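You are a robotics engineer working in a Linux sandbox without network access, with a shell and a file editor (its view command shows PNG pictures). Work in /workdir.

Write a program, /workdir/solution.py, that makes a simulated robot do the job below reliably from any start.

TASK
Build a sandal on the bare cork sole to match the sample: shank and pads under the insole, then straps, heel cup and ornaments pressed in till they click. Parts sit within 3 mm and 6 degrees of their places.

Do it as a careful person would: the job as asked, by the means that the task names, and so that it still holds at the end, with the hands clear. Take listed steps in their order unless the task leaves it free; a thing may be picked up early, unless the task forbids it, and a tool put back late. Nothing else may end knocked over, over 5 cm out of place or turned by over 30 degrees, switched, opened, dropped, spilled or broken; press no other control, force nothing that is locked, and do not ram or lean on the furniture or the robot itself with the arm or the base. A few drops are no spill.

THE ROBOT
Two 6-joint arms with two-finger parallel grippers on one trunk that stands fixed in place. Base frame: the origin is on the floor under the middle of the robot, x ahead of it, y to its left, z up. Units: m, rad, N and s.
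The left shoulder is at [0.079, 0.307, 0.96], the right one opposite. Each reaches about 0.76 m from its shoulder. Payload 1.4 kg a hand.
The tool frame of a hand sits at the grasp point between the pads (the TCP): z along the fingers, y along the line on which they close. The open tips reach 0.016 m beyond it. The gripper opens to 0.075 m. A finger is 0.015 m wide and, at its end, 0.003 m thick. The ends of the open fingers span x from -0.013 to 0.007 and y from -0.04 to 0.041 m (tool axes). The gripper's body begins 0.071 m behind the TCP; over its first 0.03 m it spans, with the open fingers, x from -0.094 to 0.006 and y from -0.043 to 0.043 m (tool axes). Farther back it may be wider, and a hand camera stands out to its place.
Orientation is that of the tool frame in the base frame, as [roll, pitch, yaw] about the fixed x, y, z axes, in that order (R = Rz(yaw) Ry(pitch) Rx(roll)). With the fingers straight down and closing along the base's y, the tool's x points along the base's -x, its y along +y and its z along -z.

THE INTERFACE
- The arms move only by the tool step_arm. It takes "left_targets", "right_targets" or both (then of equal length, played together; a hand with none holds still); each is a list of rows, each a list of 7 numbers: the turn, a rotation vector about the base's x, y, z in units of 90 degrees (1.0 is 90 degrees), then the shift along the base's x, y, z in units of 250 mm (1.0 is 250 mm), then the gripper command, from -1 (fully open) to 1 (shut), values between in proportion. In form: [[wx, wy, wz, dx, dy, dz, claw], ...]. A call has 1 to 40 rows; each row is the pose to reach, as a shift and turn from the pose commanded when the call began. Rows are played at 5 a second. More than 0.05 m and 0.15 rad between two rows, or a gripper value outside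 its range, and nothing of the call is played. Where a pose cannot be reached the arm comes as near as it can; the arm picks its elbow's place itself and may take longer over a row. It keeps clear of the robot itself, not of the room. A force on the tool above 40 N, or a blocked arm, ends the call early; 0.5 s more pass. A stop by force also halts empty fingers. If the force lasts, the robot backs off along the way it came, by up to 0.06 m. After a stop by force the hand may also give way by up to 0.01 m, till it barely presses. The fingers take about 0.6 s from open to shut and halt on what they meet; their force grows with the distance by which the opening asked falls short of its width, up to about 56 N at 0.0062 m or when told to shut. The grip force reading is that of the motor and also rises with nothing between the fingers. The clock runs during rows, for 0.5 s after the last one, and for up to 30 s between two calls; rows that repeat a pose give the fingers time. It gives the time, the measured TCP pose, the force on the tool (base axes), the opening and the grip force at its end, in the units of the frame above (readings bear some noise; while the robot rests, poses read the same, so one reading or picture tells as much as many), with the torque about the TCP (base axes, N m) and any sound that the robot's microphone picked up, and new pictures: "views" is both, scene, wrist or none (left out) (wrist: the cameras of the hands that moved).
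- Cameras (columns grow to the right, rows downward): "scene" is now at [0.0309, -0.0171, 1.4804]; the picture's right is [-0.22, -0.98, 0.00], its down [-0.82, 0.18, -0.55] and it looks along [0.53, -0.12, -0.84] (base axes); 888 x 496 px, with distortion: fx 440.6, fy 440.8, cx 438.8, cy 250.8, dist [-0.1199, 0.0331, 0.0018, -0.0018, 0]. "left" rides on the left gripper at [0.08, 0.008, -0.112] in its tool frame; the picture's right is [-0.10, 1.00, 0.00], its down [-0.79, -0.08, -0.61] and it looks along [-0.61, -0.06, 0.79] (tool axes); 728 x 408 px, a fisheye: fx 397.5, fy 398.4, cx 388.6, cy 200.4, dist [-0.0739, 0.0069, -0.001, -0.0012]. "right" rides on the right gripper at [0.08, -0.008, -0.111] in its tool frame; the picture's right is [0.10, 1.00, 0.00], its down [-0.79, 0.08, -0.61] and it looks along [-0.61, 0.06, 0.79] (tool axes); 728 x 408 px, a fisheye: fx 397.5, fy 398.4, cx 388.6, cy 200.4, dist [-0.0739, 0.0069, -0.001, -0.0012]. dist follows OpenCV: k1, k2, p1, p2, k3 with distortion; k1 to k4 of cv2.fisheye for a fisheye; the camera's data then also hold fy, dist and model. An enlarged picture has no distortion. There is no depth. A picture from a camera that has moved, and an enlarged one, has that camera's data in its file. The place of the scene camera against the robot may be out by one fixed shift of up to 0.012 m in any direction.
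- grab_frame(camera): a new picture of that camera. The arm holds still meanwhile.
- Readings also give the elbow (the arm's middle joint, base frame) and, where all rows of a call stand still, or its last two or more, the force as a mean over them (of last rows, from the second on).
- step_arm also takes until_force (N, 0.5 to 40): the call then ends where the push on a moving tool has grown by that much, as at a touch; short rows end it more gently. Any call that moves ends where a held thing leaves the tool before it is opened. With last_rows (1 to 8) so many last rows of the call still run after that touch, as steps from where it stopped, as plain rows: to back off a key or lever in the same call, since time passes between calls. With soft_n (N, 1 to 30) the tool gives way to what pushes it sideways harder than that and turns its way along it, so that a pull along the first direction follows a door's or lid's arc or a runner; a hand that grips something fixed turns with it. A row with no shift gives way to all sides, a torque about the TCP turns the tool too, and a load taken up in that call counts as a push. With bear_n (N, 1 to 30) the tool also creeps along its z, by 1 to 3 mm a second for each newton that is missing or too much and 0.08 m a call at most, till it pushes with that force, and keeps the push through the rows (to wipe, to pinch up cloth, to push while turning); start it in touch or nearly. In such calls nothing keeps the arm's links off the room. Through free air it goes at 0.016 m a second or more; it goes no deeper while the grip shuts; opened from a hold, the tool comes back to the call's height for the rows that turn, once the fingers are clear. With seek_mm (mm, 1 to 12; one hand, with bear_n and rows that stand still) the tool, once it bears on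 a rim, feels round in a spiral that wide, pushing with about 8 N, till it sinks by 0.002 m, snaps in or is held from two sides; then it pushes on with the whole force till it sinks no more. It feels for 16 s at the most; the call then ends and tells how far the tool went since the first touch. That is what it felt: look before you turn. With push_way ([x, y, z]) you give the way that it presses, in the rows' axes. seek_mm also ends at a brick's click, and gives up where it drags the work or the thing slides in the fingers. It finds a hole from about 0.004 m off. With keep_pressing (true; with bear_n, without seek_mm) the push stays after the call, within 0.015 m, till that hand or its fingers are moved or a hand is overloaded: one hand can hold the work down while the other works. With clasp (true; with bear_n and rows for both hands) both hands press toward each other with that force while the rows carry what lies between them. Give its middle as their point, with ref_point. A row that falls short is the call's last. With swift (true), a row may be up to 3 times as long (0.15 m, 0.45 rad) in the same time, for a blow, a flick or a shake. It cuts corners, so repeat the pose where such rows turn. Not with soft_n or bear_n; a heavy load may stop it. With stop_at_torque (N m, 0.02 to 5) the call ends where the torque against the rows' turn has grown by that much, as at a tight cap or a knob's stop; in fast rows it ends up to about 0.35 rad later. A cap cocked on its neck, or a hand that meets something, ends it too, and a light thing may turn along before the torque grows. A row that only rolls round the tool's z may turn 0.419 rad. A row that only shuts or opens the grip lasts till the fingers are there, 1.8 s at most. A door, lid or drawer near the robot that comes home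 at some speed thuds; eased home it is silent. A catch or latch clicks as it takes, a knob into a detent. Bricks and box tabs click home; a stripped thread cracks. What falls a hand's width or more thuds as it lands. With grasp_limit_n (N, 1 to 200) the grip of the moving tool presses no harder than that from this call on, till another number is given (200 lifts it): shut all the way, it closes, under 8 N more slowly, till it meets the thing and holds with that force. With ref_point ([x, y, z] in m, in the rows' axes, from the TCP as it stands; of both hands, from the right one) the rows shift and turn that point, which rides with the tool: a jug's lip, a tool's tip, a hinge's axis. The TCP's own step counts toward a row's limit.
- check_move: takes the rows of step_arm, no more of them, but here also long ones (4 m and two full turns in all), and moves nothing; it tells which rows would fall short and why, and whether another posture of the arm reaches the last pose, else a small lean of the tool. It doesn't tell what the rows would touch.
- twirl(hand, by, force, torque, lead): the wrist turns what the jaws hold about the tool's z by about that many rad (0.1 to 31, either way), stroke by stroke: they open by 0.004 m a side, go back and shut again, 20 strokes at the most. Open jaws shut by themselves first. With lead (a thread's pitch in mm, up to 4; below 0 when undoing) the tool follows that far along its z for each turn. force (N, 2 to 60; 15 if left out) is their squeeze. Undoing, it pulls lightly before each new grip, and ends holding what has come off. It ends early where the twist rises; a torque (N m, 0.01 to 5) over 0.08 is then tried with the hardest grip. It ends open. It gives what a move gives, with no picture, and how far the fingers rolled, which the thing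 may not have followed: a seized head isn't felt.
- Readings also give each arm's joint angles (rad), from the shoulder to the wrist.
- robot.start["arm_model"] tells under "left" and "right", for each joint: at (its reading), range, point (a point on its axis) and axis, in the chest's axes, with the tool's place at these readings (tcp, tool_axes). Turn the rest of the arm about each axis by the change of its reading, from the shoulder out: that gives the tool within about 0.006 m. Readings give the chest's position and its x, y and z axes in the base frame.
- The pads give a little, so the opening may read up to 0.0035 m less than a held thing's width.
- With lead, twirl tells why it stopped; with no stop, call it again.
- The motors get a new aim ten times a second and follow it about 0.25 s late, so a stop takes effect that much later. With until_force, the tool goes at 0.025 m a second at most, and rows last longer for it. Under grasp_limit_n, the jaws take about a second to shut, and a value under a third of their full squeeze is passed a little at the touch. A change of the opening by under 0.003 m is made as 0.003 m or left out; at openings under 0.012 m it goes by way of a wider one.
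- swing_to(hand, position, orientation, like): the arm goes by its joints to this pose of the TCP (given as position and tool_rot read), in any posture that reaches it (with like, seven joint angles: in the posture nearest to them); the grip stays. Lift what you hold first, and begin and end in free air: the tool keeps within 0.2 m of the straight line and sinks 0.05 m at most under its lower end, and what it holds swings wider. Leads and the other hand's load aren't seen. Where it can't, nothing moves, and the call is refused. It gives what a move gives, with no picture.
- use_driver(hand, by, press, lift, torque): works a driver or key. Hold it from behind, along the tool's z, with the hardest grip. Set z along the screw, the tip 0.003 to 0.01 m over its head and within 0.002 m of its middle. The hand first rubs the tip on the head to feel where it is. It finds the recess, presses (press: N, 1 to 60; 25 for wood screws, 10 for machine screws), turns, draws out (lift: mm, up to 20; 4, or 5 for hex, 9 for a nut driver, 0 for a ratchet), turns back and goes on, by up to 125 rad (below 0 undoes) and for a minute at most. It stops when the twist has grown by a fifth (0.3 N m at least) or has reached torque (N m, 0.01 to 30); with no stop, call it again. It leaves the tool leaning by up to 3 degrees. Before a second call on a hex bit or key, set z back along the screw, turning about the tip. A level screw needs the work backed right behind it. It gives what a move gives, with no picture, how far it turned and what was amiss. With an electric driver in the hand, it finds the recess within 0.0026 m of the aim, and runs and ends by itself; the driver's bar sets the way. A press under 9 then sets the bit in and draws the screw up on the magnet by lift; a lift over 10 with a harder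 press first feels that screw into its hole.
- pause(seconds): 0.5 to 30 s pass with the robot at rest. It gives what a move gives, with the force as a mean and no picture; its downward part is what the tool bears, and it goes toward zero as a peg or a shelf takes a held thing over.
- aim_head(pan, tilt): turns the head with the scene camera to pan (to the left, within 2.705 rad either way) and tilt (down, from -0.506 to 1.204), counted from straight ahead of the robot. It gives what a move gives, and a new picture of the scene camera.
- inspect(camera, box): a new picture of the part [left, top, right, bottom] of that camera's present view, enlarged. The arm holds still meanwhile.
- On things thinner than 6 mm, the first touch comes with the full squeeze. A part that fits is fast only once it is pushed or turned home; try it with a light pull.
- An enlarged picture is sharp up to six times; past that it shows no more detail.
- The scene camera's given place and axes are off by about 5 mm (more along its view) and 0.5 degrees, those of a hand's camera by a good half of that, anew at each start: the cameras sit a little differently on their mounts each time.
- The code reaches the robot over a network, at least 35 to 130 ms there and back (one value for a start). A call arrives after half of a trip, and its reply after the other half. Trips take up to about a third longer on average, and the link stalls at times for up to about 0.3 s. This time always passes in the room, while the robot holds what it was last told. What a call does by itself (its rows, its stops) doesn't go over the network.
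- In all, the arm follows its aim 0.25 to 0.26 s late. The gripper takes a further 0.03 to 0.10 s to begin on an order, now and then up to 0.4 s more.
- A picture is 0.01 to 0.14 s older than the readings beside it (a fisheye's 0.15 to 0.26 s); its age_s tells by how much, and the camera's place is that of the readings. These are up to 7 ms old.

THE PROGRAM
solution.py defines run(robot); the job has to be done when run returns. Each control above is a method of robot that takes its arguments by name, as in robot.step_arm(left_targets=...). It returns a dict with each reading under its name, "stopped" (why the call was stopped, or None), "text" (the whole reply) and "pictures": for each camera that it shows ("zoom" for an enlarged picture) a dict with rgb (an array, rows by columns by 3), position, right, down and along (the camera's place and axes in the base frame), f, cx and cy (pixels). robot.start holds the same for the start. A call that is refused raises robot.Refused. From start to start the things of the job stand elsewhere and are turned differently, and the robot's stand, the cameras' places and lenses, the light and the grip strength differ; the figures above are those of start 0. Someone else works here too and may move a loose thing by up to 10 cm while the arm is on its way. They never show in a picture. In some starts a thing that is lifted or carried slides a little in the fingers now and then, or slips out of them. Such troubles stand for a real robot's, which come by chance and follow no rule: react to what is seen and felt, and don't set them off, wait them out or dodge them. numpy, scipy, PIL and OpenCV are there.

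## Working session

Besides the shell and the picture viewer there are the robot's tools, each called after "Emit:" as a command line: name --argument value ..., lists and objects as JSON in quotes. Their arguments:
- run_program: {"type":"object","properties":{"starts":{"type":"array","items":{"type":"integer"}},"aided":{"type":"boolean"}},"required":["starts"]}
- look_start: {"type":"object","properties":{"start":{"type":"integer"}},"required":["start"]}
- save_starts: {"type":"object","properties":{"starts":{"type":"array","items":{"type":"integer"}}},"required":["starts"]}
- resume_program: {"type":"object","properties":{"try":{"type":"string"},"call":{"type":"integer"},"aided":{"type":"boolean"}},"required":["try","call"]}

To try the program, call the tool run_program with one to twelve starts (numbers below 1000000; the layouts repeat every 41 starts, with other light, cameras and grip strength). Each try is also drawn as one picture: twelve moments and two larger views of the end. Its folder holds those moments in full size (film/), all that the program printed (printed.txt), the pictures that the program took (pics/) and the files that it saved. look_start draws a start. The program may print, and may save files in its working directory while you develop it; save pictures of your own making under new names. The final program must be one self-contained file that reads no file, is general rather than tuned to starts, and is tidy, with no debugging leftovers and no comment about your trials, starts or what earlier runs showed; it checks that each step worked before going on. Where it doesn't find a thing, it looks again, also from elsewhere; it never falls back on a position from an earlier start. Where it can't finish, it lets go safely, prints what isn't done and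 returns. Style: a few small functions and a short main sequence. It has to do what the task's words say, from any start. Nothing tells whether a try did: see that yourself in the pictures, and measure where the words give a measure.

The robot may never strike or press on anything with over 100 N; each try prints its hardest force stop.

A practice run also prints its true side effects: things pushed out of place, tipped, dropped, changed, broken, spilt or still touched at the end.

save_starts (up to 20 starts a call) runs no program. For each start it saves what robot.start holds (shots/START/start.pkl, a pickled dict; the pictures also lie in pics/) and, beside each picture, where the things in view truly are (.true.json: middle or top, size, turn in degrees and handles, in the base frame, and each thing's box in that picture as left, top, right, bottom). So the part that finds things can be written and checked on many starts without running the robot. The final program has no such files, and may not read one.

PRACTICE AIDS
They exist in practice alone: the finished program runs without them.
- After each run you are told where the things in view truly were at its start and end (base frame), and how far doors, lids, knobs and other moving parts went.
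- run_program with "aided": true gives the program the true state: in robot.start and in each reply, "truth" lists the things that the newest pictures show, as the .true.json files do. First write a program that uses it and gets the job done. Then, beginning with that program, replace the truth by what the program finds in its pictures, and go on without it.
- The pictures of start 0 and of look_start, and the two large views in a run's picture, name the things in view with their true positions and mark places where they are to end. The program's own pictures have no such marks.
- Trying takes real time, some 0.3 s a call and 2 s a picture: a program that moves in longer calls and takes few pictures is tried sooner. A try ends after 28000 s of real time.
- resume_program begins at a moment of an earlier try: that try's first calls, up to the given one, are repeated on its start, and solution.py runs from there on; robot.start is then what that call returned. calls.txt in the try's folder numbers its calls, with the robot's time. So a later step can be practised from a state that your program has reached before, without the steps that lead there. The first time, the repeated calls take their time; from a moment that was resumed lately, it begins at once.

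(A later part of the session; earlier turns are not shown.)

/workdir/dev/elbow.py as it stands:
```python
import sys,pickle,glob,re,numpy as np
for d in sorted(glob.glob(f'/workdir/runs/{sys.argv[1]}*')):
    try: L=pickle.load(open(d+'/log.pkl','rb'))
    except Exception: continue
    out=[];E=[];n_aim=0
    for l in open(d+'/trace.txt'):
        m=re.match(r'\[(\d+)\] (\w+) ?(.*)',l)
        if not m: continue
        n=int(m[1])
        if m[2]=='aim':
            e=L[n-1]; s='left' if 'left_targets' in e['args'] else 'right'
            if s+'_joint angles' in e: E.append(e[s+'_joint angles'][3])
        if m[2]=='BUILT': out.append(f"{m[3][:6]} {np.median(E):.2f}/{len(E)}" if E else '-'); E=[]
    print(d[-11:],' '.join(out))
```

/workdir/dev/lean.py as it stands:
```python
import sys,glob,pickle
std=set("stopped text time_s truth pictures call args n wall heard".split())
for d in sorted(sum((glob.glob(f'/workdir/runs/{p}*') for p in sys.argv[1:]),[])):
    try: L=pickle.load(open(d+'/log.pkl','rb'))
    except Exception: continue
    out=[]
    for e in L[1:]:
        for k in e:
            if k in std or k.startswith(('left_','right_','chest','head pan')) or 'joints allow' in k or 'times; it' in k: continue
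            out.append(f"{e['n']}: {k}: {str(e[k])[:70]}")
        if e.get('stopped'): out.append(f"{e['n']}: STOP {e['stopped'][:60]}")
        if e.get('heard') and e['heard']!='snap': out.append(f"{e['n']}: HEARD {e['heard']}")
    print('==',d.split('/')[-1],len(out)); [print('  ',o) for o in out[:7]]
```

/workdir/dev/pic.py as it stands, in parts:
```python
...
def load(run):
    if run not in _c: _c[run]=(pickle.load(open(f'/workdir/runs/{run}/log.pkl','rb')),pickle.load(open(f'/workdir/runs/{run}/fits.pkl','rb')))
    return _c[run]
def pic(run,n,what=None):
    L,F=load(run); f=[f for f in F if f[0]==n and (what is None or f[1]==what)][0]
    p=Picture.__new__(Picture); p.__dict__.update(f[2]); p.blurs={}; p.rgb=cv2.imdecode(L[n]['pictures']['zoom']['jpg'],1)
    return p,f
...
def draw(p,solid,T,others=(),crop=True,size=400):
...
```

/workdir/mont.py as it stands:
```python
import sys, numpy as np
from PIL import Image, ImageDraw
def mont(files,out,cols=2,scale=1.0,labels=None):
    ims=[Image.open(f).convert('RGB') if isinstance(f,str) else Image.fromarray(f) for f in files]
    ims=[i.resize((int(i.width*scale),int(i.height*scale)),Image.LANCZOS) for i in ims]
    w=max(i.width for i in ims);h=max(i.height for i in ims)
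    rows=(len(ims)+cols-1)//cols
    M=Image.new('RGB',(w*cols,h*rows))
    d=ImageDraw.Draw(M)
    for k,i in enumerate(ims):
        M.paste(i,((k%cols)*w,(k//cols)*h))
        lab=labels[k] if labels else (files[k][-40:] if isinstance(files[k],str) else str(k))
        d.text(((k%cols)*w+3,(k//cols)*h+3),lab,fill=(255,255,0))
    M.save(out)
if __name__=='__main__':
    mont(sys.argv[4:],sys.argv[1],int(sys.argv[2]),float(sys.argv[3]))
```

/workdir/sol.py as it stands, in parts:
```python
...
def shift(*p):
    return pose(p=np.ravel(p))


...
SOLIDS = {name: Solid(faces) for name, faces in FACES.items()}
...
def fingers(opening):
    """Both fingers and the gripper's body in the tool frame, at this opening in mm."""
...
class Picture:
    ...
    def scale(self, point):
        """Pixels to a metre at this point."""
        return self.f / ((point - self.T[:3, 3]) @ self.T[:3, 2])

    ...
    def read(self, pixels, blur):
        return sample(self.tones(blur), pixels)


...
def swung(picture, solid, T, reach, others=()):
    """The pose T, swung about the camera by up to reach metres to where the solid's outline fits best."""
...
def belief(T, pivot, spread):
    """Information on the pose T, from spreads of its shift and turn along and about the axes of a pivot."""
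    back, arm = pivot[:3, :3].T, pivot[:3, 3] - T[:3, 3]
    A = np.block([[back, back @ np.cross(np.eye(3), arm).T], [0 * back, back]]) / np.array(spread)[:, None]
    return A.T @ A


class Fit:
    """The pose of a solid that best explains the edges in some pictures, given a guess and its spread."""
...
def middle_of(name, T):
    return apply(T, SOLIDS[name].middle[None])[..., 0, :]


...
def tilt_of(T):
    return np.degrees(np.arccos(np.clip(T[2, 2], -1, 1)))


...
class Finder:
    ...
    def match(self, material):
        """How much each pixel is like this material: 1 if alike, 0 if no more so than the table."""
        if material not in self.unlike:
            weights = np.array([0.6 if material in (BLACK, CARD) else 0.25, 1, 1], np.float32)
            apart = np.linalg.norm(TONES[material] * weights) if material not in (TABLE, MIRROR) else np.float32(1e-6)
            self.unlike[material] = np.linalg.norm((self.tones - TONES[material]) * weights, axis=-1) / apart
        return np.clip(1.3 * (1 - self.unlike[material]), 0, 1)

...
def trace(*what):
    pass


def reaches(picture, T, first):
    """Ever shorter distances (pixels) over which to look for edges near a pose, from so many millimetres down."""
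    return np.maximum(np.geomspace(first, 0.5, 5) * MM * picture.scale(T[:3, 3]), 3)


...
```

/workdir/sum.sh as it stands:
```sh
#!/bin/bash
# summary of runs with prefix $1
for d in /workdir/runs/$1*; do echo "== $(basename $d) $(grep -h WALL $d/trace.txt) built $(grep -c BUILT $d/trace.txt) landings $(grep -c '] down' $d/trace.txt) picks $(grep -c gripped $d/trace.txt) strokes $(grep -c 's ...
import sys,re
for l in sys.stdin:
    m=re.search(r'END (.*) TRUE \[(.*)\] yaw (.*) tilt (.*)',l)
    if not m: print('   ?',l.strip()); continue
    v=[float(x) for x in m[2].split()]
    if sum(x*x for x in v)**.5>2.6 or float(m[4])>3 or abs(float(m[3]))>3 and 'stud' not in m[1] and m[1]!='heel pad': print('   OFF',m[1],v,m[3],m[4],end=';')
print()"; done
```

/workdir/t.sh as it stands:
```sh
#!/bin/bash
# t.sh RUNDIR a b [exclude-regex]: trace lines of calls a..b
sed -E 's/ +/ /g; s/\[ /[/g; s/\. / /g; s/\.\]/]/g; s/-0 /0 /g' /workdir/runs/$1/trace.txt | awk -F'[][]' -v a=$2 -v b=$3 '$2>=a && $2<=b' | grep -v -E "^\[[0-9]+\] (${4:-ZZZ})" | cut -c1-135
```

Emit:
run_program --starts '[2,8,23,24,25,26,28,29]' --aided true

```text
start 2: the program ran to its end; ended at 1130 s after 544 calls; force stops 0; side effects: none; picture: runs/060_start2/film.png
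truly, at the start (base frame, m): cork sole middle [0.478, -0.024, 0.757], turned 179.0 degrees; shoe shank middle [0.438, 0.174, 0.755], turned -159.0 degrees; heel pad middle [0.45, 0.319, 0.744], turned 146.0 degrees; forefoot pad middle [0.529, 0.254, 0.744], turned 40.0 degrees; leather insole middle [0.325, 0.26, 0.756], turned -180.0 degrees; heel cup middle [0.606, -0.389, 0.763], turned -66.0 degrees; toe strap middle [0.359, -0.134, 0.749], turned -34.0 degrees; wide strap middle [0.354, 0.066, 0.757], turned -39.0 degrees; instep strap middle [0.413, -0.44, 0.753], turned 21.0 degrees; small dome stud middle [0.468, -0.43, 0.747], turned -154.0 degrees; sandal buckle middle [0.52, -0.277, 0.762], turned 153.0 degrees; large dome stud middle [0.315, -0.318, 0.747], turned -25.0 degrees; shank block middle [0.438, 0.174, 0.746], turned -69.0 degrees; insole rest middle [0.325, 0.262, 0.747], turned -90.0 degrees; ornament stand middle [0.486, -0.26, 0.749], turned -117.0 degrees; finished sandal middle [0.617, -0.002, 0.795], turned 179.0 degrees
truly, at the end (base frame, m): cork sole middle [0.476, -0.024, 0.757], turned 179.0 degrees; shoe shank middle [0.478, -0.007, 0.768], turned 180.0 degrees; heel pad middle [0.478, 0.066, 0.766], turned -159.0 degrees; leather insole middle [0.477, -0.025, 0.773], turned 179.0 degrees; heel cup middle [0.478, 0.075, 0.793], turned 179.0 degrees; toe strap middle [0.473, -0.098, 0.782], turned -1.0 degrees; wide strap middle [0.477, -0.054, 0.791], turned -1.0 degrees; instep strap middle [0.479, -0.002, 0.802], turned 179.0 degrees; small dome stud middle [0.473, -0.098, 0.802], turned -140.0 degrees; sandal buckle middle [0.477, -0.054, 0.818], turned 179.0 degrees; large dome stud middle [0.479, -0.002, 0.842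], turned -157.0 degrees; insole rest middle [0.325, 0.262, 0.747], turned -90.0 degrees
toe strap: the toe strap is not where it was
heel cup: the heel cup is not where it was

start 8: the program ran to its end; ended at 1295 s after 634 calls; force stops 0; side effects: none; picture: runs/060_start8/film.png
truly, at the start (base frame, m): cork sole middle [0.364, -0.126, 0.757], turned 178.0 degrees; shoe shank middle [0.432, 0.22, 0.755], turned -146.0 degrees; heel pad middle [0.26, -0.044, 0.744], turned -38.0 degrees; forefoot pad middle [0.491, 0.126, 0.744], turned 156.0 degrees; leather insole middle [0.246, 0.225, 0.756], turned 173.0 degrees; heel cup middle [0.388, -0.317, 0.763], turned 48.0 degrees; toe strap middle [0.236, -0.181, 0.749], turned 24.0 degrees; wide strap middle [0.258, -0.308, 0.767], turned -161.0 degrees; instep strap middle [0.249, -0.423, 0.753], turned 154.0 degrees; small dome stud middle [0.494, -0.323, 0.747], turned -82.0 degrees; sandal buckle middle [0.508, -0.42, 0.762], turned -151.0 degrees; large dome stud middle [0.37, -0.476, 0.747], turned 27.0 degrees; insole rest middle [0.247, 0.226, 0.747], turned -97.0 degrees; ornament stand middle [0.475, -0.438, 0.749], turned -61.0 degrees; sample sign middle [0.54, -0.305, 0.765], turned -90.0 degrees; shank block middle [0.432, 0.22, 0.746], turned -56.0 degrees
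truly, at the end (base frame, m): cork sole middle [0.366, -0.128, 0.757], turned 178.0 degrees; shoe shank middle [0.368, -0.111, 0.768], turned 177.0 degrees; heel pad middle [0.37, -0.038, 0.766], turned -158.0 degrees; forefoot pad middle [0.363, -0.181, 0.766], turned -2.0 degrees; leather insole middle [0.366, -0.128, 0.773], turned 178.0 degrees; heel cup middle [0.371, -0.028, 0.793], turned 177.0 degrees; toe strap middle [0.36, -0.202, 0.782], turned -2.0 degrees; wide strap middle [0.366, -0.158, 0.791], turned 177.0 degrees; instep strap middle [0.369, -0.106, 0.802], turned 177.0 degrees; small dome stud middle [0.36, -0.202, 0.802], turned 95.0 degrees; sandal buckle middle [0.366, -0.158, 0.818], turned 177.0 degrees; large dome stud middle [0.369, -0.106, 0.842], turned -8.0 degrees; insole rest middle [0.247, 0.226, 0.747], turned -97.0 degrees
toe strap: the toe strap is not where it was
small stud: the small stud is not held as it should be

start 23: the program ran to its end; ended at 1172 s after 580 calls; force stops 0; side effects: none; picture: runs/060_start23/film.png
truly, at the start (base frame, m): cork sole middle [0.419, -0.086, 0.757], turned 180.0 degrees; shoe shank middle [0.408, 0.267, 0.755], turned -149.0 degrees; heel pad middle [0.578, 0.152, 0.744], turned 167.0 degrees; forefoot pad middle [0.467, 0.155, 0.744], turned -175.0 degrees; leather insole middle [0.302, 0.192, 0.756], turned 175.0 degrees; heel cup middle [0.281, -0.267, 0.763], turned 167.0 degrees; toe strap middle [0.307, -0.054, 0.749], turned -172.0 degrees; wide strap middle [0.297, -0.184, 0.757], turned -23.0 degrees; instep strap middle [0.292, -0.383, 0.753], turned -33.0 degrees; small dome stud middle [0.525, -0.416, 0.747], turned 3.0 degrees; sandal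 buckle middle [0.565, -0.354, 0.762], turned 175.0 degrees; large dome stud middle [0.384, -0.348, 0.747], turned -102.0 degrees; insole rest middle [0.303, 0.193, 0.747], turned -95.0 degrees; ornament stand middle [0.527, -0.351, 0.749], turned -95.0 degrees; sample sign middle [0.59, -0.255, 0.765], turned -90.0 degrees; shank block middle [0.408, 0.267, 0.746], turned -59.0 degrees
truly, at the end (base frame, m): cork sole middle [0.419, -0.086, 0.757], turned 180.0 degrees; shoe shank middle [0.42, -0.068, 0.768], turned 179.0 degrees; heel pad middle [0.419, 0.004, 0.766], turned 139.0 degrees; forefoot pad middle [0.418, -0.14, 0.766], turned 180.0 degrees; leather insole middle [0.418, -0.086, 0.773], turned 180.0 degrees; heel cup middle [0.42, 0.014, 0.793], turned 180.0 degrees; toe strap middle [0.416, -0.16, 0.782], turned 180.0 degrees; wide strap middle [0.42, -0.116, 0.791], turned 0.0 degrees; instep strap middle [0.421, -0.064, 0.802], turned 180.0 degrees; small dome stud middle [0.416, -0.16, 0.802], turned 18.0 degrees; sandal buckle middle [0.42, -0.116, 0.818], turned 180.0 degrees; large dome stud middle [0.421, -0.064, 0.842], turned -102.0 degrees; insole rest middle [0.303, 0.193, 0.747], turned -95.0 degrees; shank block middle [0.408, 0.267, 0.746], turned -59.0 degrees
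toe strap: the toe strap is not where it was

start 24: the program ran to its end; ended at 1193 s after 584 calls; force stops 0; side effects: none; picture: runs/060_start24/film.png
truly, at the start (base frame, m): cork sole middle [0.467, -0.037, 0.757], turned -179.0 degrees; shoe shank middle [0.49, 0.174, 0.755], turned -173.0 degrees; heel pad middle [0.615, 0.291, 0.744], turned -12.0 degrees; forefoot pad middle [0.629, 0.217, 0.744], turned 41.0 degrees; leather insole middle [0.352, 0.301, 0.756], turned -172.0 degrees; heel cup middle [0.621, -0.473, 0.763], turned 108.0 degrees; toe strap middle [0.471, -0.295, 0.749], turned -148.0 degrees; wide strap middle [0.332, -0.164, 0.757], turned -85.0 degrees; instep strap middle [0.348, -0.453, 0.753], turned -48.0 degrees; small dome stud middle [0.547, -0.239, 0.747], turned -121.0 degrees; sandal buckle middle [0.572, -0.375, 0.762], turned 180.0 degrees; large dome stud middle [0.556, -0.479, 0.747], turned -87.0 degrees; shank block middle [0.49, 0.174, 0.746], turned -83.0 degrees; insole rest middle [0.353, 0.302, 0.747], turned -82.0 degrees; ornament stand middle [0.535, -0.375, 0.749], turned -90.0 degrees; sample sign middle [0.64, -0.255, 0.765], turned -90.0 degrees
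truly, at the end (base frame, m): cork sole middle [0.466, -0.036, 0.757], turned -178.0 degrees; shoe shank middle [0.467, -0.018, 0.768], turned -178.0 degrees; leather insole middle [0.466, -0.036, 0.773], turned -178.0 degrees; heel cup middle [0.463, 0.064, 0.793], turned -178.0 degrees; toe strap middle [0.466, -0.11, 0.782], turned -178.0 degrees; wide strap middle [0.469, -0.066, 0.791], turned -178.0 degrees; instep strap middle [0.467, -0.014, 0.802], turned 2.0 degrees; small dome stud middle [0.466, -0.11, 0.802], turned -91.0 degrees; sandal buckle middle [0.469, -0.066, 0.818], turned -178.0 degrees; large dome stud middle [0.467, -0.014, 0.842], turned -163.0 degrees; insole rest middle [0.353, 0.302, 0.747], turned -82.0 degrees
instep strap: it slipped out of the fingers
instep strap: it slipped out of the fingers
small stud: no hand can get at the small stud
small stud: the arm is held up

start 25: the program ran to its end; ended at 1209 s after 626 calls; force stops 0; side effects: none; picture: runs/060_start25/film.png
truly, at the start (base frame, m): cork sole middle [0.396, -0.022, 0.757], turned 172.0 degrees; shoe shank middle [0.479, 0.252, 0.755], turned 177.0 degrees; heel pad middle [0.596, 0.267, 0.744], turned -115.0 degrees; forefoot pad middle [0.4, 0.161, 0.744], turned -54.0 degrees; leather insole middle [0.304, 0.281, 0.756], turned 175.0 degrees; heel cup middle [0.508, -0.294, 0.763], turned -18.0 degrees; toe strap middle [0.272, -0.177, 0.749], turned 95.0 degrees; wide strap middle [0.365, -0.315, 0.767], turned 178.0 degrees; instep strap middle [0.358, -0.413, 0.753], turned -125.0 degrees; small dome stud middle [0.379, -0.199, 0.747], turned -115.0 degrees; sandal buckle middle [0.555, -0.376, 0.762], turned -178.0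 degrees; large dome stud middle [0.453, -0.447, 0.747], turned 147.0 degrees; insole rest middle [0.305, 0.282, 0.747], turned -95.0 degrees; vacuum flask middle [0.35, -0.82, 1.086], turned 0.0 degrees; shank block middle [0.479, 0.252, 0.746], turned -93.0 degrees; finished sandal middle [0.561, 0.024, 0.795], turned -172.0 degrees
truly, at the end (base frame, m): cork sole middle [0.397, -0.024, 0.757], turned 171.0 degrees; shoe shank middle [0.402, -0.007, 0.768], turned 171.0 degrees; forefoot pad middle [0.387, -0.076, 0.766], turned -9.0 degrees; leather insole middle [0.397, -0.024, 0.773], turned 171.0 degrees; heel cup middle [0.414, 0.075, 0.793], turned 171.0 degrees; toe strap middle [0.383, -0.096, 0.782], turned -9.0 degrees; wide strap middle [0.394, -0.053, 0.791], turned 171.0 degrees; instep strap middle [0.402, -0.002, 0.802], turned 171.0 degrees; small dome stud middle [0.383, -0.096, 0.802], turned -63.0 degrees; sandal buckle middle [0.394, -0.053, 0.818], turned 170.0 degrees; large dome stud middle [0.402, -0.002, 0.842], turned -149.0 degrees; insole rest middle [0.305, 0.283, 0.747], turned -95.0 degrees
heel pad: the heel pad does not sit right

start 26: the program ran to its end; ended at 1060 s after 511 calls; force stops 0; side effects: none; picture: runs/060_start26/film.png
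truly, at the start (base frame, m): cork sole middle [0.427, 0.106, 0.757], turned -174.0 degrees; shoe shank middle [0.488, 0.318, 0.755], turned -178.0 degrees; heel pad middle [0.372, 0.464, 0.744], turned 177.0 degrees; forefoot pad middle [0.292, 0.188, 0.744], turned -59.0 degrees; leather insole middle [0.287, 0.398, 0.756], turned 180.0 degrees; heel cup middle [0.387, -0.334, 0.763], turned -99.0 degrees; toe strap middle [0.284, 0.097, 0.749], turned -170.0 degrees; wide strap middle [0.269, -0.329, 0.757], turned -127.0 degrees; instep strap middle [0.344, -0.177, 0.753], turned -139.0 degrees; small dome stud middle [0.299, -0.042, 0.747], turned -147.0 degrees; sandal buckle middle [0.533, -0.211, 0.762], turned -177.0 degrees; large dome stud middle [0.288, -0.005, 0.747], turned 136.0 degrees; shank block middle [0.488, 0.318, 0.746], turned -88.0 degrees; insole rest middle [0.288, 0.4, 0.747], turned -90.0 degrees; finished sandal middle [0.569, 0.103, 0.795], turned -178.0 degrees; ornament stand middle [0.495, -0.213, 0.749], turned -87.0 degrees
truly, at the end (base frame, m): cork sole middle [0.426, 0.106, 0.757], turned -174.0 degrees; shoe shank middle [0.426, 0.124, 0.768], turned 5.0 degrees; heel pad middle [0.418, 0.196, 0.766], turned 67.0 degrees; forefoot pad middle [0.43, 0.053, 0.766], turned 6.0 degrees; leather insole middle [0.427, 0.106, 0.773], turned -174.0 degrees; heel cup middle [0.417, 0.206, 0.793], turned -174.0 degrees; toe strap middle [0.431, 0.033, 0.782], turned 6.0 degrees; wide strap middle [0.43, 0.077, 0.791], turned -174.0 degrees; instep strap middle [0.426, 0.129, 0.802], turned -174.0 degrees; small dome stud middle [0.431, 0.033, 0.802], turned -95.0 degrees; sandal buckle middle [0.43, 0.077, 0.818], turned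 -175.0 degrees; large dome stud middle [0.426, 0.129, 0.842], turned -142.0 degrees; insole rest middle [0.288, 0.4, 0.747], turned -90.0 degrees; vacuum flask middle [0.35, -0.67, 1.086], turned 0.0 degrees
instep strap: the instep strap is not where it was

start 28: the program ran to its end; ended at 1236 s after 620 calls; force stops 0; side effects: none; picture: runs/060_start28/film.png
truly, at the start (base frame, m): cork sole middle [0.425, 0.084, 0.757], turned -180.0 degrees; shoe shank middle [0.443, 0.339, 0.755], turned -163.0 degrees; heel pad middle [0.39, 0.452, 0.744], turned -158.0 degrees; forefoot pad middle [0.32, 0.107, 0.744], turned -142.0 degrees; leather insole middle [0.294, 0.335, 0.756], turned 176.0 degrees; heel cup middle [0.434, -0.113, 0.763], turned 138.0 degrees; toe strap middle [0.305, -0.027, 0.749], turned 15.0 degrees; wide strap middle [0.308, -0.135, 0.757], turned -36.0 degrees; instep strap middle [0.304, -0.271, 0.753], turned 71.0 degrees; small dome stud middle [0.368, -0.378, 0.747], turned -78.0 degrees; sandal buckle middle [0.525, -0.256, 0.762], turned 177.0 degrees; large dome stud middle [0.482, -0.351, 0.747], turned -1.0 degrees; ornament stand middle [0.488, -0.254, 0.749], turned -93.0 degrees; insole rest middle [0.295, 0.336, 0.747], turned -94.0 degrees; finished sandal middle [0.56, 0.097, 0.795], turned 176.0 degrees; sample sign middle [0.59, -0.155, 0.765], turned -90.0 degrees
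truly, at the end (base frame, m): cork sole middle [0.424, 0.084, 0.757], turned -179.0 degrees; shoe shank middle [0.426, 0.101, 0.768], turned -179.0 degrees; heel pad middle [0.423, 0.174, 0.766], turned 32.0 degrees; forefoot pad middle [0.424, 0.03, 0.766], turned 0.0 degrees; leather insole middle [0.424, 0.083, 0.773], turned -179.0 degrees; heel cup middle [0.423, 0.183, 0.793], turned -179.0 degrees; toe strap middle [0.423, 0.01, 0.782], turned -179.0 degrees; wide strap middle [0.426, 0.054, 0.791], turned 1.0 degrees; instep strap middle [0.426, 0.106, 0.802], turned -179.0 degrees; small dome stud middle [0.423, 0.01, 0.802], turned -1.0 degrees; sandal buckle middle [0.426, 0.054, 0.818], turned -179.0 degrees; large dome stud middle [0.426, 0.106, 0.842], turned 47.0 degrees; insole rest middle [0.295, 0.336, 0.747], turned -94.0 degrees; vacuum flask middle [0.35, -0.72, 1.086], turned 0.0 degrees; shank block middle [0.443, 0.339, 0.746], turned -73.0 degrees
instep strap: the instep strap is not where it was
heel cup: the heel cup is not held as it should be
small stud: the arm was stopped

start 29: the program ran to its end; ended at 1227 s after 596 calls; force stops 0; side effects: none; picture: runs/060_start29/film.png
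truly, at the start (base frame, m): cork sole middle [0.51, 0.039, 0.757], turned -169.0 degrees; shoe shank middle [0.523, 0.362, 0.755], turned -163.0 degrees; heel pad middle [0.627, 0.383, 0.744], turned 7.0 degrees; forefoot pad middle [0.488, 0.223, 0.744], turned 46.0 degrees; leather insole middle [0.407, 0.398, 0.756], turned -171.0 degrees; heel cup middle [0.353, -0.288, 0.763], turned -153.0 degrees; toe strap middle [0.434, -0.171, 0.749], turned -65.0 degrees; wide strap middle [0.583, -0.193, 0.757], turned 49.0 degrees; instep strap middle [0.473, -0.339, 0.753], turned 155.0 degrees; small dome stud middle [0.455, -0.251, 0.747], turned -94.0 degrees; sandal buckle middle [0.664, -0.302, 0.762], turned 169.0 degrees; large dome stud middle [0.397, -0.017, 0.747], turned -94.0 degrees; insole rest middle [0.407, 0.399, 0.747], turned -81.0 degrees; ornament stand middle [0.627, -0.295, 0.749], turned -101.0 degrees
truly, at the end (base frame, m): cork sole middle [0.508, 0.038, 0.757], turned -170.0 degrees; shoe shank middle [0.507, 0.056, 0.768], turned -169.0 degrees; leather insole middle [0.508, 0.037, 0.773], turned -169.0 degrees; heel cup middle [0.491, 0.136, 0.793], turned -170.0 degrees; toe strap middle [0.519, -0.035, 0.782], turned 10.0 degrees; wide strap middle [0.515, 0.009, 0.791], turned 10.0 degrees; instep strap middle [0.506, 0.06, 0.802], turned -170.0 degrees; small dome stud middle [0.519, -0.035, 0.802], turned -129.0 degrees; sandal buckle middle [0.515, 0.009, 0.818], turned -170.0 degrees; large dome stud middle [0.506, 0.06, 0.842], turned -25.0 degrees; insole rest middle [0.408, 0.399, 0.747], turned -81.0 degrees; vacuum flask middle [0.45, -0.72, 1.086], turned 0.0 degrees
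small stud: there is no clear way
```

```bash
cd /workdir; ./sum.sh 060; python3 dev/lean.py 060 | grep -v "so far" | cut -c1-220 | head -20; python3 dev/elbow.py 060
```

```text
== 060_start2 [544] WALL 1349 MB 473 built 11 landings 16 picks 16 strokes 0
[231] TROUBLE the toe strap is not where it was
[385] TROUBLE the heel cup is not where it was

== 060_start23 [580] WALL 1341 MB 477 built 11 landings 14 picks 18 strokes 1
[266] TROUBLE the toe strap is not where it was

== 060_start24 [584] WALL 1387 MB 481 built 11 landings 12 picks 19 strokes 1
[326] TROUBLE it slipped out of the fingers
[344] TROUBLE it slipped out of the fingers
[462] TROUBLE no hand can get at the small stud
[469] TROUBLE the arm is held up

== 060_start25 [626] WALL 1337 MB 472 built 11 landings 15 picks 16 strokes 7
[216] TROUBLE the heel pad does not sit right

== 060_start26 [511] WALL 1278 MB 480 built 11 landings 12 picks 16 strokes 0
[282] TROUBLE the instep strap is not where it was

== 060_start28 [620] WALL 1424 MB 487 built 11 landings 13 picks 18 strokes 1
[333] TROUBLE the instep strap is not where it was
[439] TROUBLE the heel cup is not held as it should be
[494] TROUBLE the arm was stopped

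== 060_start29 [596] WALL 1427 MB 468 built 11 landings 19 picks 16 strokes 2
[464] TROUBLE there is no clear way

== 060_start8 [634] WALL 1383 MB 513 built 11 landings 14 picks 19 strokes 4
[285] TROUBLE the toe strap is not where it was
[500] TROUBLE the small stud is not held as it should be

== 060_start2 0
== 060_start23 0
== 060_start24 4
   325: stopped in row 5 (right hand): the held thing left the tool; the commanded pose is now the measured o
   325: STOP stopped in row 5 (right hand): the held thing left the tool;
   343: stopped in row 14 (right hand): the held thing left the tool; the commanded pose is now the measured o
   343: STOP stopped in row 14 (right hand): the held thing left the tool
== 060_start25 0
== 060_start26 0
== 060_start28 97
   493: the right forearm leant on something, up to 11 N: 
   493: stopped in row 20 (right hand): the arm was blocked; the commanded pose is now the measured one
   493: STOP stopped in row 20 (right hand): the arm was blocked; the com
== 060_start29 38
   550: stopped in row 5 (right hand): the arm was blocked (hand on something outside); the commanded pose is
   550: STOP stopped in row 5 (right hand): the arm was blocked (hand on 
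== 060_start8 1
   288: right hand out of reach, approached as far as the arm can: row 12 (row 12: the arm would meet the robot's body; short by 0.013 m 
/060_start2 shank  1.03/7 heel p 1.32/3 forefo 1.02/13 insole 1.00/4 toe st 1.50/3 wide s 1.29/8 instep 0.92/5 heel c 1.29/2 small  1.46/5 buckle 1.44/2 large  1.17/4
060_start23 shank  1.12/2 heel p 1.81/5 forefo 1.41/5 insole 1.16/17 toe st 1.48/3 wide s 1.37/2 instep 1.39/4 heel c 1.32/8 small  1.89/2 buckle 2.03/4 large  1.39/6
060_start24 shank  1.11/3 heel p 1.62/4 forefo 1.10/3 insole 0.84/3 toe st 1.39/10 wide s 1.45/3 instep 1.11/5 heel c 1.50/5 small  1.38/3 buckle 1.46/3 large  1.38/3
060_start25 shank  1.36/11 heel p 1.62/7 forefo 1.33/5 insole 1.35/14 toe st 1.55/2 wide s 1.38/2 instep 1.20/2 heel c 1.48/4 small  1.51/5 buckle 1.73/3 large  1.40/4
060_start26 shank  1.46/3 heel p 1.77/3 forefo 1.31/3 insole 1.58/6 toe st 1.21/8 wide s 1.37/3 instep 1.53/7 heel c 1.82/3 small  1.46/5 buckle 1.09/3 large  1.37/3
060_start28 shank  1.52/3 heel p 1.92/5 forefo 1.38/4 insole 1.50/10 toe st 1.30/4 wide s 1.38/5 instep 1.48/4 heel c 1.96/4 small  1.37/3 buckle 1.13/5 large  1.31/4
060_start29 shank  1.21/5 heel p 1.69/7 forefo 1.06/4 insole 1.21/16 toe st 1.03/5 wide s 1.18/6 instep 1.10/3 heel c 1.35/2 small  1.10/5 buckle 1.28/6 large  1.16/5
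/060_start8 shank  1.20/5 heel p 1.59/7 forefo 1.99/3 insole 1.21/4 toe st 1.78/7 wide s 1.47/3 instep 1.46/5 heel c 1.41/4 small  2.09/4 buckle 2.04/4 large  1.60/7
```

```bash
cd /workdir && F='aim|landed|sample|sign|stand|END|CHECK|at grasp|even'; ./t.sh 060_start28 480 500 "$F" | head -20; python3 - <<'E'
import pickle,numpy as np
for run,a,b in (('060_start28',488,495),('060_start24',460,470),('060_start29',460,465)):
    L=pickle.load(open(f'runs/{run}/log.pkl','rb')); print(run)
    for n in range(a,b):
        e=L[n]
        if 'right_position' in e:
            s='left' if 'left_targets' in e['args'] or e['args'].get('hand')=='left' else 'right'
            print(n,s,len(e['args'].get(s+'_targets',[])),e[s+'_position'],e[s+'_tool_rot'],np.array(e[s+'_joint angles'])[[0,1,3,4,5,6]],e[s+'_elbow'],e[s+'_ft_force'])
L=pickle.load(open('runs/060_start28/log.pkl','rb')); print([l for l in L[493]['text'].split('\n') if 'leant' in l or 'stopped' in l])
E
./t.sh 060_start24 455 472 "$F" | head -20; ./t.sh 060_start29 458 470 "$F" | head
```

```text
[482] sole l q 0.70 n 486 [0.2 0.5 -0.7 0 -0.6 0 ]
[482] down [-0.9 0.2 -6 0.5 1.6 0.1] TRUE [0.9 -0.2 -8.6] yaw -1.0 tilt 0
[484] pressed 12 [-0.4 0.7 0.3 0.6 0.8 0.1] [0.3, 1.1, 13.2] 0 TRUE [-0.1 -0.2 0.9] yaw -1.0 tilt 1
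[485] pressed 19 [-0.6 2.4 -2 1 0.9 0.3] [0.9, 0.1, 15.7] 1 TRUE [-1.1 -0.2 -0.1] yaw 0.0 tilt 1
[489] BUILT heel cup TRUE [-1.1 -0.2 -0.1] yaw 0.0 tilt 0
[492] small stud r q 0.93 n 411 [2.6 5.7 -2.4 -11.1 -46.1 141.7]
[492] buckle r q 0.46 n 351 [-18.2 -2 -1.8 -0.1 0.3 -2.3]
[492] large stud r q 0.05 n 76 [0.6 1.9 0.1 0 0 0 ]
[494] TROUBLE the arm was stopped
[497] large stud r q 0.94 n 406 [-12.2 -0.4 0.3 0 -0.1 -0.1]
[497] scan [36.8 -37.2 74 ] {'small stud': array([366., -382., 747])}
[499] small stud r q 0.94 n 411 [2.3 9.4 -2.6 -14.4 -46 143.5]
[499] buckle r q 0.50 n 368 [-18.2 -3.4 -1.9 -0.1 0.3 -2.1]
[499] large stud r q 0.00 n 0 [0 0 0 0 0 0]
060_start28
488 left 2 [0.4199, 0.1935, 0.8143] [-3.037, -0.346, -1.637] [0.023 0.508 2.    0.538 1.223 1.564] [0.209, 0.296, 1.1912] [0.2, 1.2, 0.6]
489 left 7 [0.4182, 0.1963, 0.8375] [-3.038, -0.344, -1.635] [0.016 0.45  1.976 0.623 1.223 1.555] [0.195, 0.2981, 1.198] [-1.2, 0.0, 0.3]
490 left 17 [0.1254, 0.4324, 1.0354] [3.126, 0.313, -2.077] [-1.096 -0.553  1.986  1.396  1.578 -0.03 ] [0.0059, 0.1941, 1.185] [0.3, -1.3, -1.2]
491 right 20 [0.3494, -0.405, 0.8532] [-3.075, 0.283, -2.346] [-0.346  0.161  2.159  0.639  1.344 -1.11 ] [0.1189, -0.3212, 1.2209] [0.3, 0.3, -0.3]
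493 right 20 [0.3371, -0.4008, 0.8607] [2.487, -0.356, 2.401] [-0.709  0.614  1.77   1.091  0.906  0.037] [0.1911, -0.4119, 1.176] [1.3, -0.7, 0.0]
494 right 0 [0.3372, -0.4004, 0.8607] [2.487, -0.357, 2.402] [-0.709  0.614  1.77   1.091  0.906  0.038] [0.1911, -0.4119, 1.176] [-0.2, 0.0, 0.0]
060_start24
460 right 20 [0.5225, -0.2387, 0.8529] [3.105, 0.3, 3.124] [0.122 0.714 1.354 0.771 1.576 0.133] [0.2511, -0.2769, 1.1602] [-2.9, -0.1, 0.4]
461 right 1 [0.5229, -0.2402, 0.8532] [3.103, 0.3, 3.121] [0.117 0.714 1.354 0.771 1.574 0.133] [0.2511, -0.2769, 1.1602] [-1.7, -0.8, 0.0]
463 right 18 [0.5537, -0.2378, 0.8919] [-3.004, -0.478, -1.567] [ 0.36   1.084  0.693  1.398  2.066 -1.239] [0.2971, -0.211, 1.0828] [-0.6, 0.6, -1.0]
465 right 13 [0.5306, -0.2582, 0.8509] [3.135, 0.304, -2.379] [ 0.075  0.77   1.258  0.88   1.374 -0.665] [0.2631, -0.285, 1.1492] [1.9, 0.3, 0.3]
467 right 20 [0.5078, -0.2595, 0.8828] [2.541, -0.323, 1.991] [-0.188  0.536  1.77   0.456  1.002  1.175] [0.212, -0.3291, 1.1871] [1.0, -0.1, 0.9]
468 right 14 [0.5344, -0.2822, 0.8212] [2.77, -1.136, 1.375] [-0.318  0.913  1.906 -0.26   0.489  2.046] [0.2771, -0.3719, 1.122] [-3.0, 0.1, 10.6]
469 right 2 [0.5345, -0.2816, 0.8259] [2.749, -1.147, 1.4] [-0.318  0.906  1.906 -0.262  0.476  2.047] [0.276, -0.371, 1.123] [-0.2, 0.6, -1.0]
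060_start29
460 left 7 [0.4883, 0.1429, 0.8395] [3.075, 0.183, 1.703] [ 0.389  0.747  1.344  0.901  1.447 -1.033] [0.2451, 0.224, 1.154] [-2.8, 0.9, -0.5]
461 left 20 [0.1438, 0.4407, 1.0385] [3.112, 0.314, -2.225] [-1.009 -0.496  1.95   1.374  1.571 -0.089] [0.004, 0.2106, 1.192] [0.4, 0.4, 1.7]
462 left 4 [0.1275, 0.4333, 1.0364] [3.124, 0.316, -2.091] [-1.086 -0.55   1.983  1.393  1.578 -0.033] [0.005, 0.1961, 1.1849] [0.1, -0.2, -0.3]
463 right 19 [0.4312, -0.2733, 0.8534] [-3.1, 0.378, -2.334] [ 0.047  0.328  1.957  0.546  1.344 -0.717] [0.1651, -0.2948, 1.21] [-1.6, 1.7, -0.1]
['the right forearm leant on something, up to 11 N', 'stopped in row 20 (right hand): the arm was blocked; the commanded pose is now the measured one']
[457] BUILT heel cup TRUE [0.7 -0.2 -0.1] yaw 0.0 tilt 0
[462] small stud r q 0.89 n 369 [3.9 -2.7 12.7 -179.3 0.6 9.8]
[462] TROUBLE no hand can get at the small stud
[464] sole r q 0.85 n 32 [-0.3 0 -0.2 0.1 0.4 0.2]
[464] buckle r q 0.67 n 302 [2.3 -3.7 0.6 -0.2 0.1 0.1]
[464] scan [55.1 -24.1 74 ] {'small stud': array([549., -241., 747])}
[466] small stud r q 0.94 n 411 [3 5 -1.3 -16.3 -44.6 143.2]
[469] TROUBLE the arm is held up
[460] BUILT heel cup TRUE [1.2 0.4 -0.1] yaw 0.0 tilt 0
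[464] small stud r q 0.94 n 408 [4.8 5.3 -2.5 -18.3 -50 140 ]
[464] TROUBLE there is no clear way
[466] large stud r q 0.00 n 0 [0 0 0 0 0 0]
[466] scan [46 -24.6 74 ] {'small stud': array([456., -253., 747])}
[468] small stud r q 0.97 n 369 [2.2 5.4 -7.6 -1.9 1.7 0.8]
[470] small stud r q 0.96 n 365 [-1.1 -2.7 4 0.6 -0.6 0 ]
```

```bash
cd /workdir && python3 - <<'E'
import glob,re,pickle,sys
sys.path[:0]=['dev']
for f in sorted(glob.glob('runs/05[5-9]*/trace.txt')+glob.glob('runs/060*/trace.txt')):
    try: L=pickle.load(open(f.replace('trace.txt','log.pkl'),'rb'))
    except Exception: continue
    T=open(f).read().split('\n'); out=[]
    for l,l2 in zip(T,T[1:]):
        m=re.match(r'\[(\d+)\] evenness (.*)',l)
        if m:
            n=int(m[1]); a,b,u=map(float,m[2].split()); size=l2.split()[1]
            t=[t for e in L[n-3:n+1] for t in e.get('truth') or [] if t['name'].startswith(size+' dome')]
            tilt=t[-1]['tilt'] if t else -1
            pin=b-a>(0.12 if u>9 else -0.12)
            if pin or tilt>50 or u<14: out.append(f"{n}{size[0]} {a:.2f}/{b:.2f} u{u:.0f} t{tilt}{'P' if pin else ''}")
    if out: print(f[5:17],'; '.join(out))
E
python3 mont.py v/m.png 3 0.5 runs/060_start28/f049[29]_small_stud.jpg runs/060_start24/f046[26]_small_stud.jpg runs/060_start29/f046[48]_small_stud.jpg
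```

```text
057_start11/ 564l 0.94/0.90 u12 t0
057_start4/t 644l 0.70/0.67 u14 t32; 646l 0.54/0.52 u13 t32
057_start9/t 395s 0.00/0.00 u1 t42P; 445s 0.50/0.90 u44 t40P; 447s 0.50/0.99 u15 t40P
058_start12/ 463s 0.94/0.85 u12 t0
058_start45/ 487s 0.96/0.96 u14 t0
059_start21/ 432s 0.00/0.00 u1 t0P
060_start24/ 462s 0.65/0.89 u15 t0P
```

View /workdir/v/m.png

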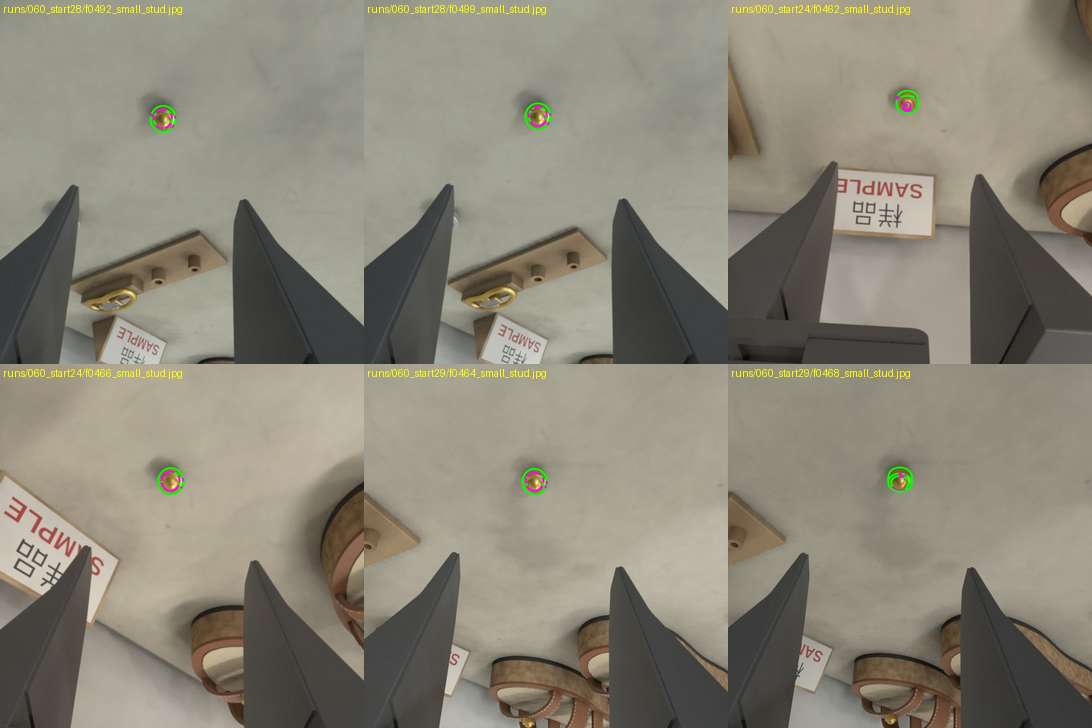

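```bash
cd /workdir && cat > dev/fs.py <<'E'
from pic import *
ims=[]
for run,n in (('060_start28',492),('060_start28',499),('060_start24',462),('060_start29',464)):
    p,f=pic(run,n,'small stud'); name='small stud'; known=f[4]; solid=SOLIDS[name]; own=[(fingers(round(f[6],1)),f[5])]; eye=p.T[:3,3]; reach=.025
    L=load(run)[0]; t=[t for t in L[n]['truth'] if t['name'].startswith('small')][0]
    print(run,n,'known',middle_of(name,known)*1e3,'tilt',tilt_of(known).round(),'true',t['centre'],'scale',p.scale(known[:3,3])/1e3,'range',np.linalg.norm(known[:3,3]-eye))
    row=[]
    for far in (1,.96,1.04):
        T=known; height=.002; weights,o=np.array([reach,reach,2*height])**-2,middle_of(name,T)
        ray=middle_of(name,swung(p,solid,T,reach,own))-eye
        start=shift(eye+far*ray*((weights*ray)@(o-eye))/((weights*ray)@ray)-o)@T
        fit=Fit([(p,own)],solid,T,belief(T,shift(o),[.01,.01,height,.012,.012,.1]),reaches(p,T,3.5),start)
        print('  ',far,round(fit.quality,2),middle_of(name,start)*1e3,middle_of(name,fit.T)*1e3)
        if far==1: row.append(draw(p,solid,start,own,size=250))
        row.append(draw(p,solid,fit.T,own,size=250))
    ims.append(np.hstack(row))
cv2.imwrite('/workdir/v/m.png',np.vstack(ims))
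E
cd dev; python3 fs.py
```

```text
060_start28 492 known [ 365.6  -377.6   747.23] tilt 0.0 true [0.368, -0.378, 0.747] scale 3.4997613657313806 range 0.23329544709321973
   1 0.61 [ 363.74 -377.98  747.21] [ 365.04 -377.17  746.11]
   0.96 0.61 [ 360.68 -382.03  754.72] [ 365.04 -377.18  746.12]
   1.04 0.61 [ 366.79 -373.94  739.7 ] [ 365.05 -377.16  746.08]
060_start28 499 known [ 366.02 -382.26  747.23] tilt 0.0 true [0.368, -0.378, 0.747] scale 3.5263082369625844 range 0.23417540711159848
   1 0.59 [ 363.94 -378.77  747.26] [ 364.64 -378.14  746.26]
   0.96 0.59 [ 360.67 -382.75  754.82] [ 364.64 -378.13  746.23]
   1.04 0.59 [ 367.22 -374.78  739.69] [ 364.63 -378.15  746.27]
060_start24 462 known [ 546.95 -238.04  747.23] tilt 0.0 true [0.547, -0.239, 0.747] scale 3.039764893213088 range 0.2355573055783972
   1 0.59 [ 547.23 -240.56  747.23] [ 548.4  -240.29  745.9 ]
   0.96 0.59 [ 542.06 -240.88  754.82] [ 548.4  -240.28  745.9 ]
   1.04 0.58 [ 552.4  -240.23  739.65] [ 548.41 -240.28  745.89]
060_start29 464 known [ 455.66 -251.34  747.23] tilt 0.0 true [0.455, -0.251, 0.747] scale 3.4300737446102376 range 0.23625607722452982
   1 0.63 [ 454.68 -252.52  747.2 ] [ 456.22 -251.61  745.46]
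   0.96 0.63 [ 450.71 -256.82  754.29] [ 456.21 -251.62  745.48]
   1.04 0.63 [ 458.64 -248.22  740.11] [ 456.21 -251.61  745.47]
```

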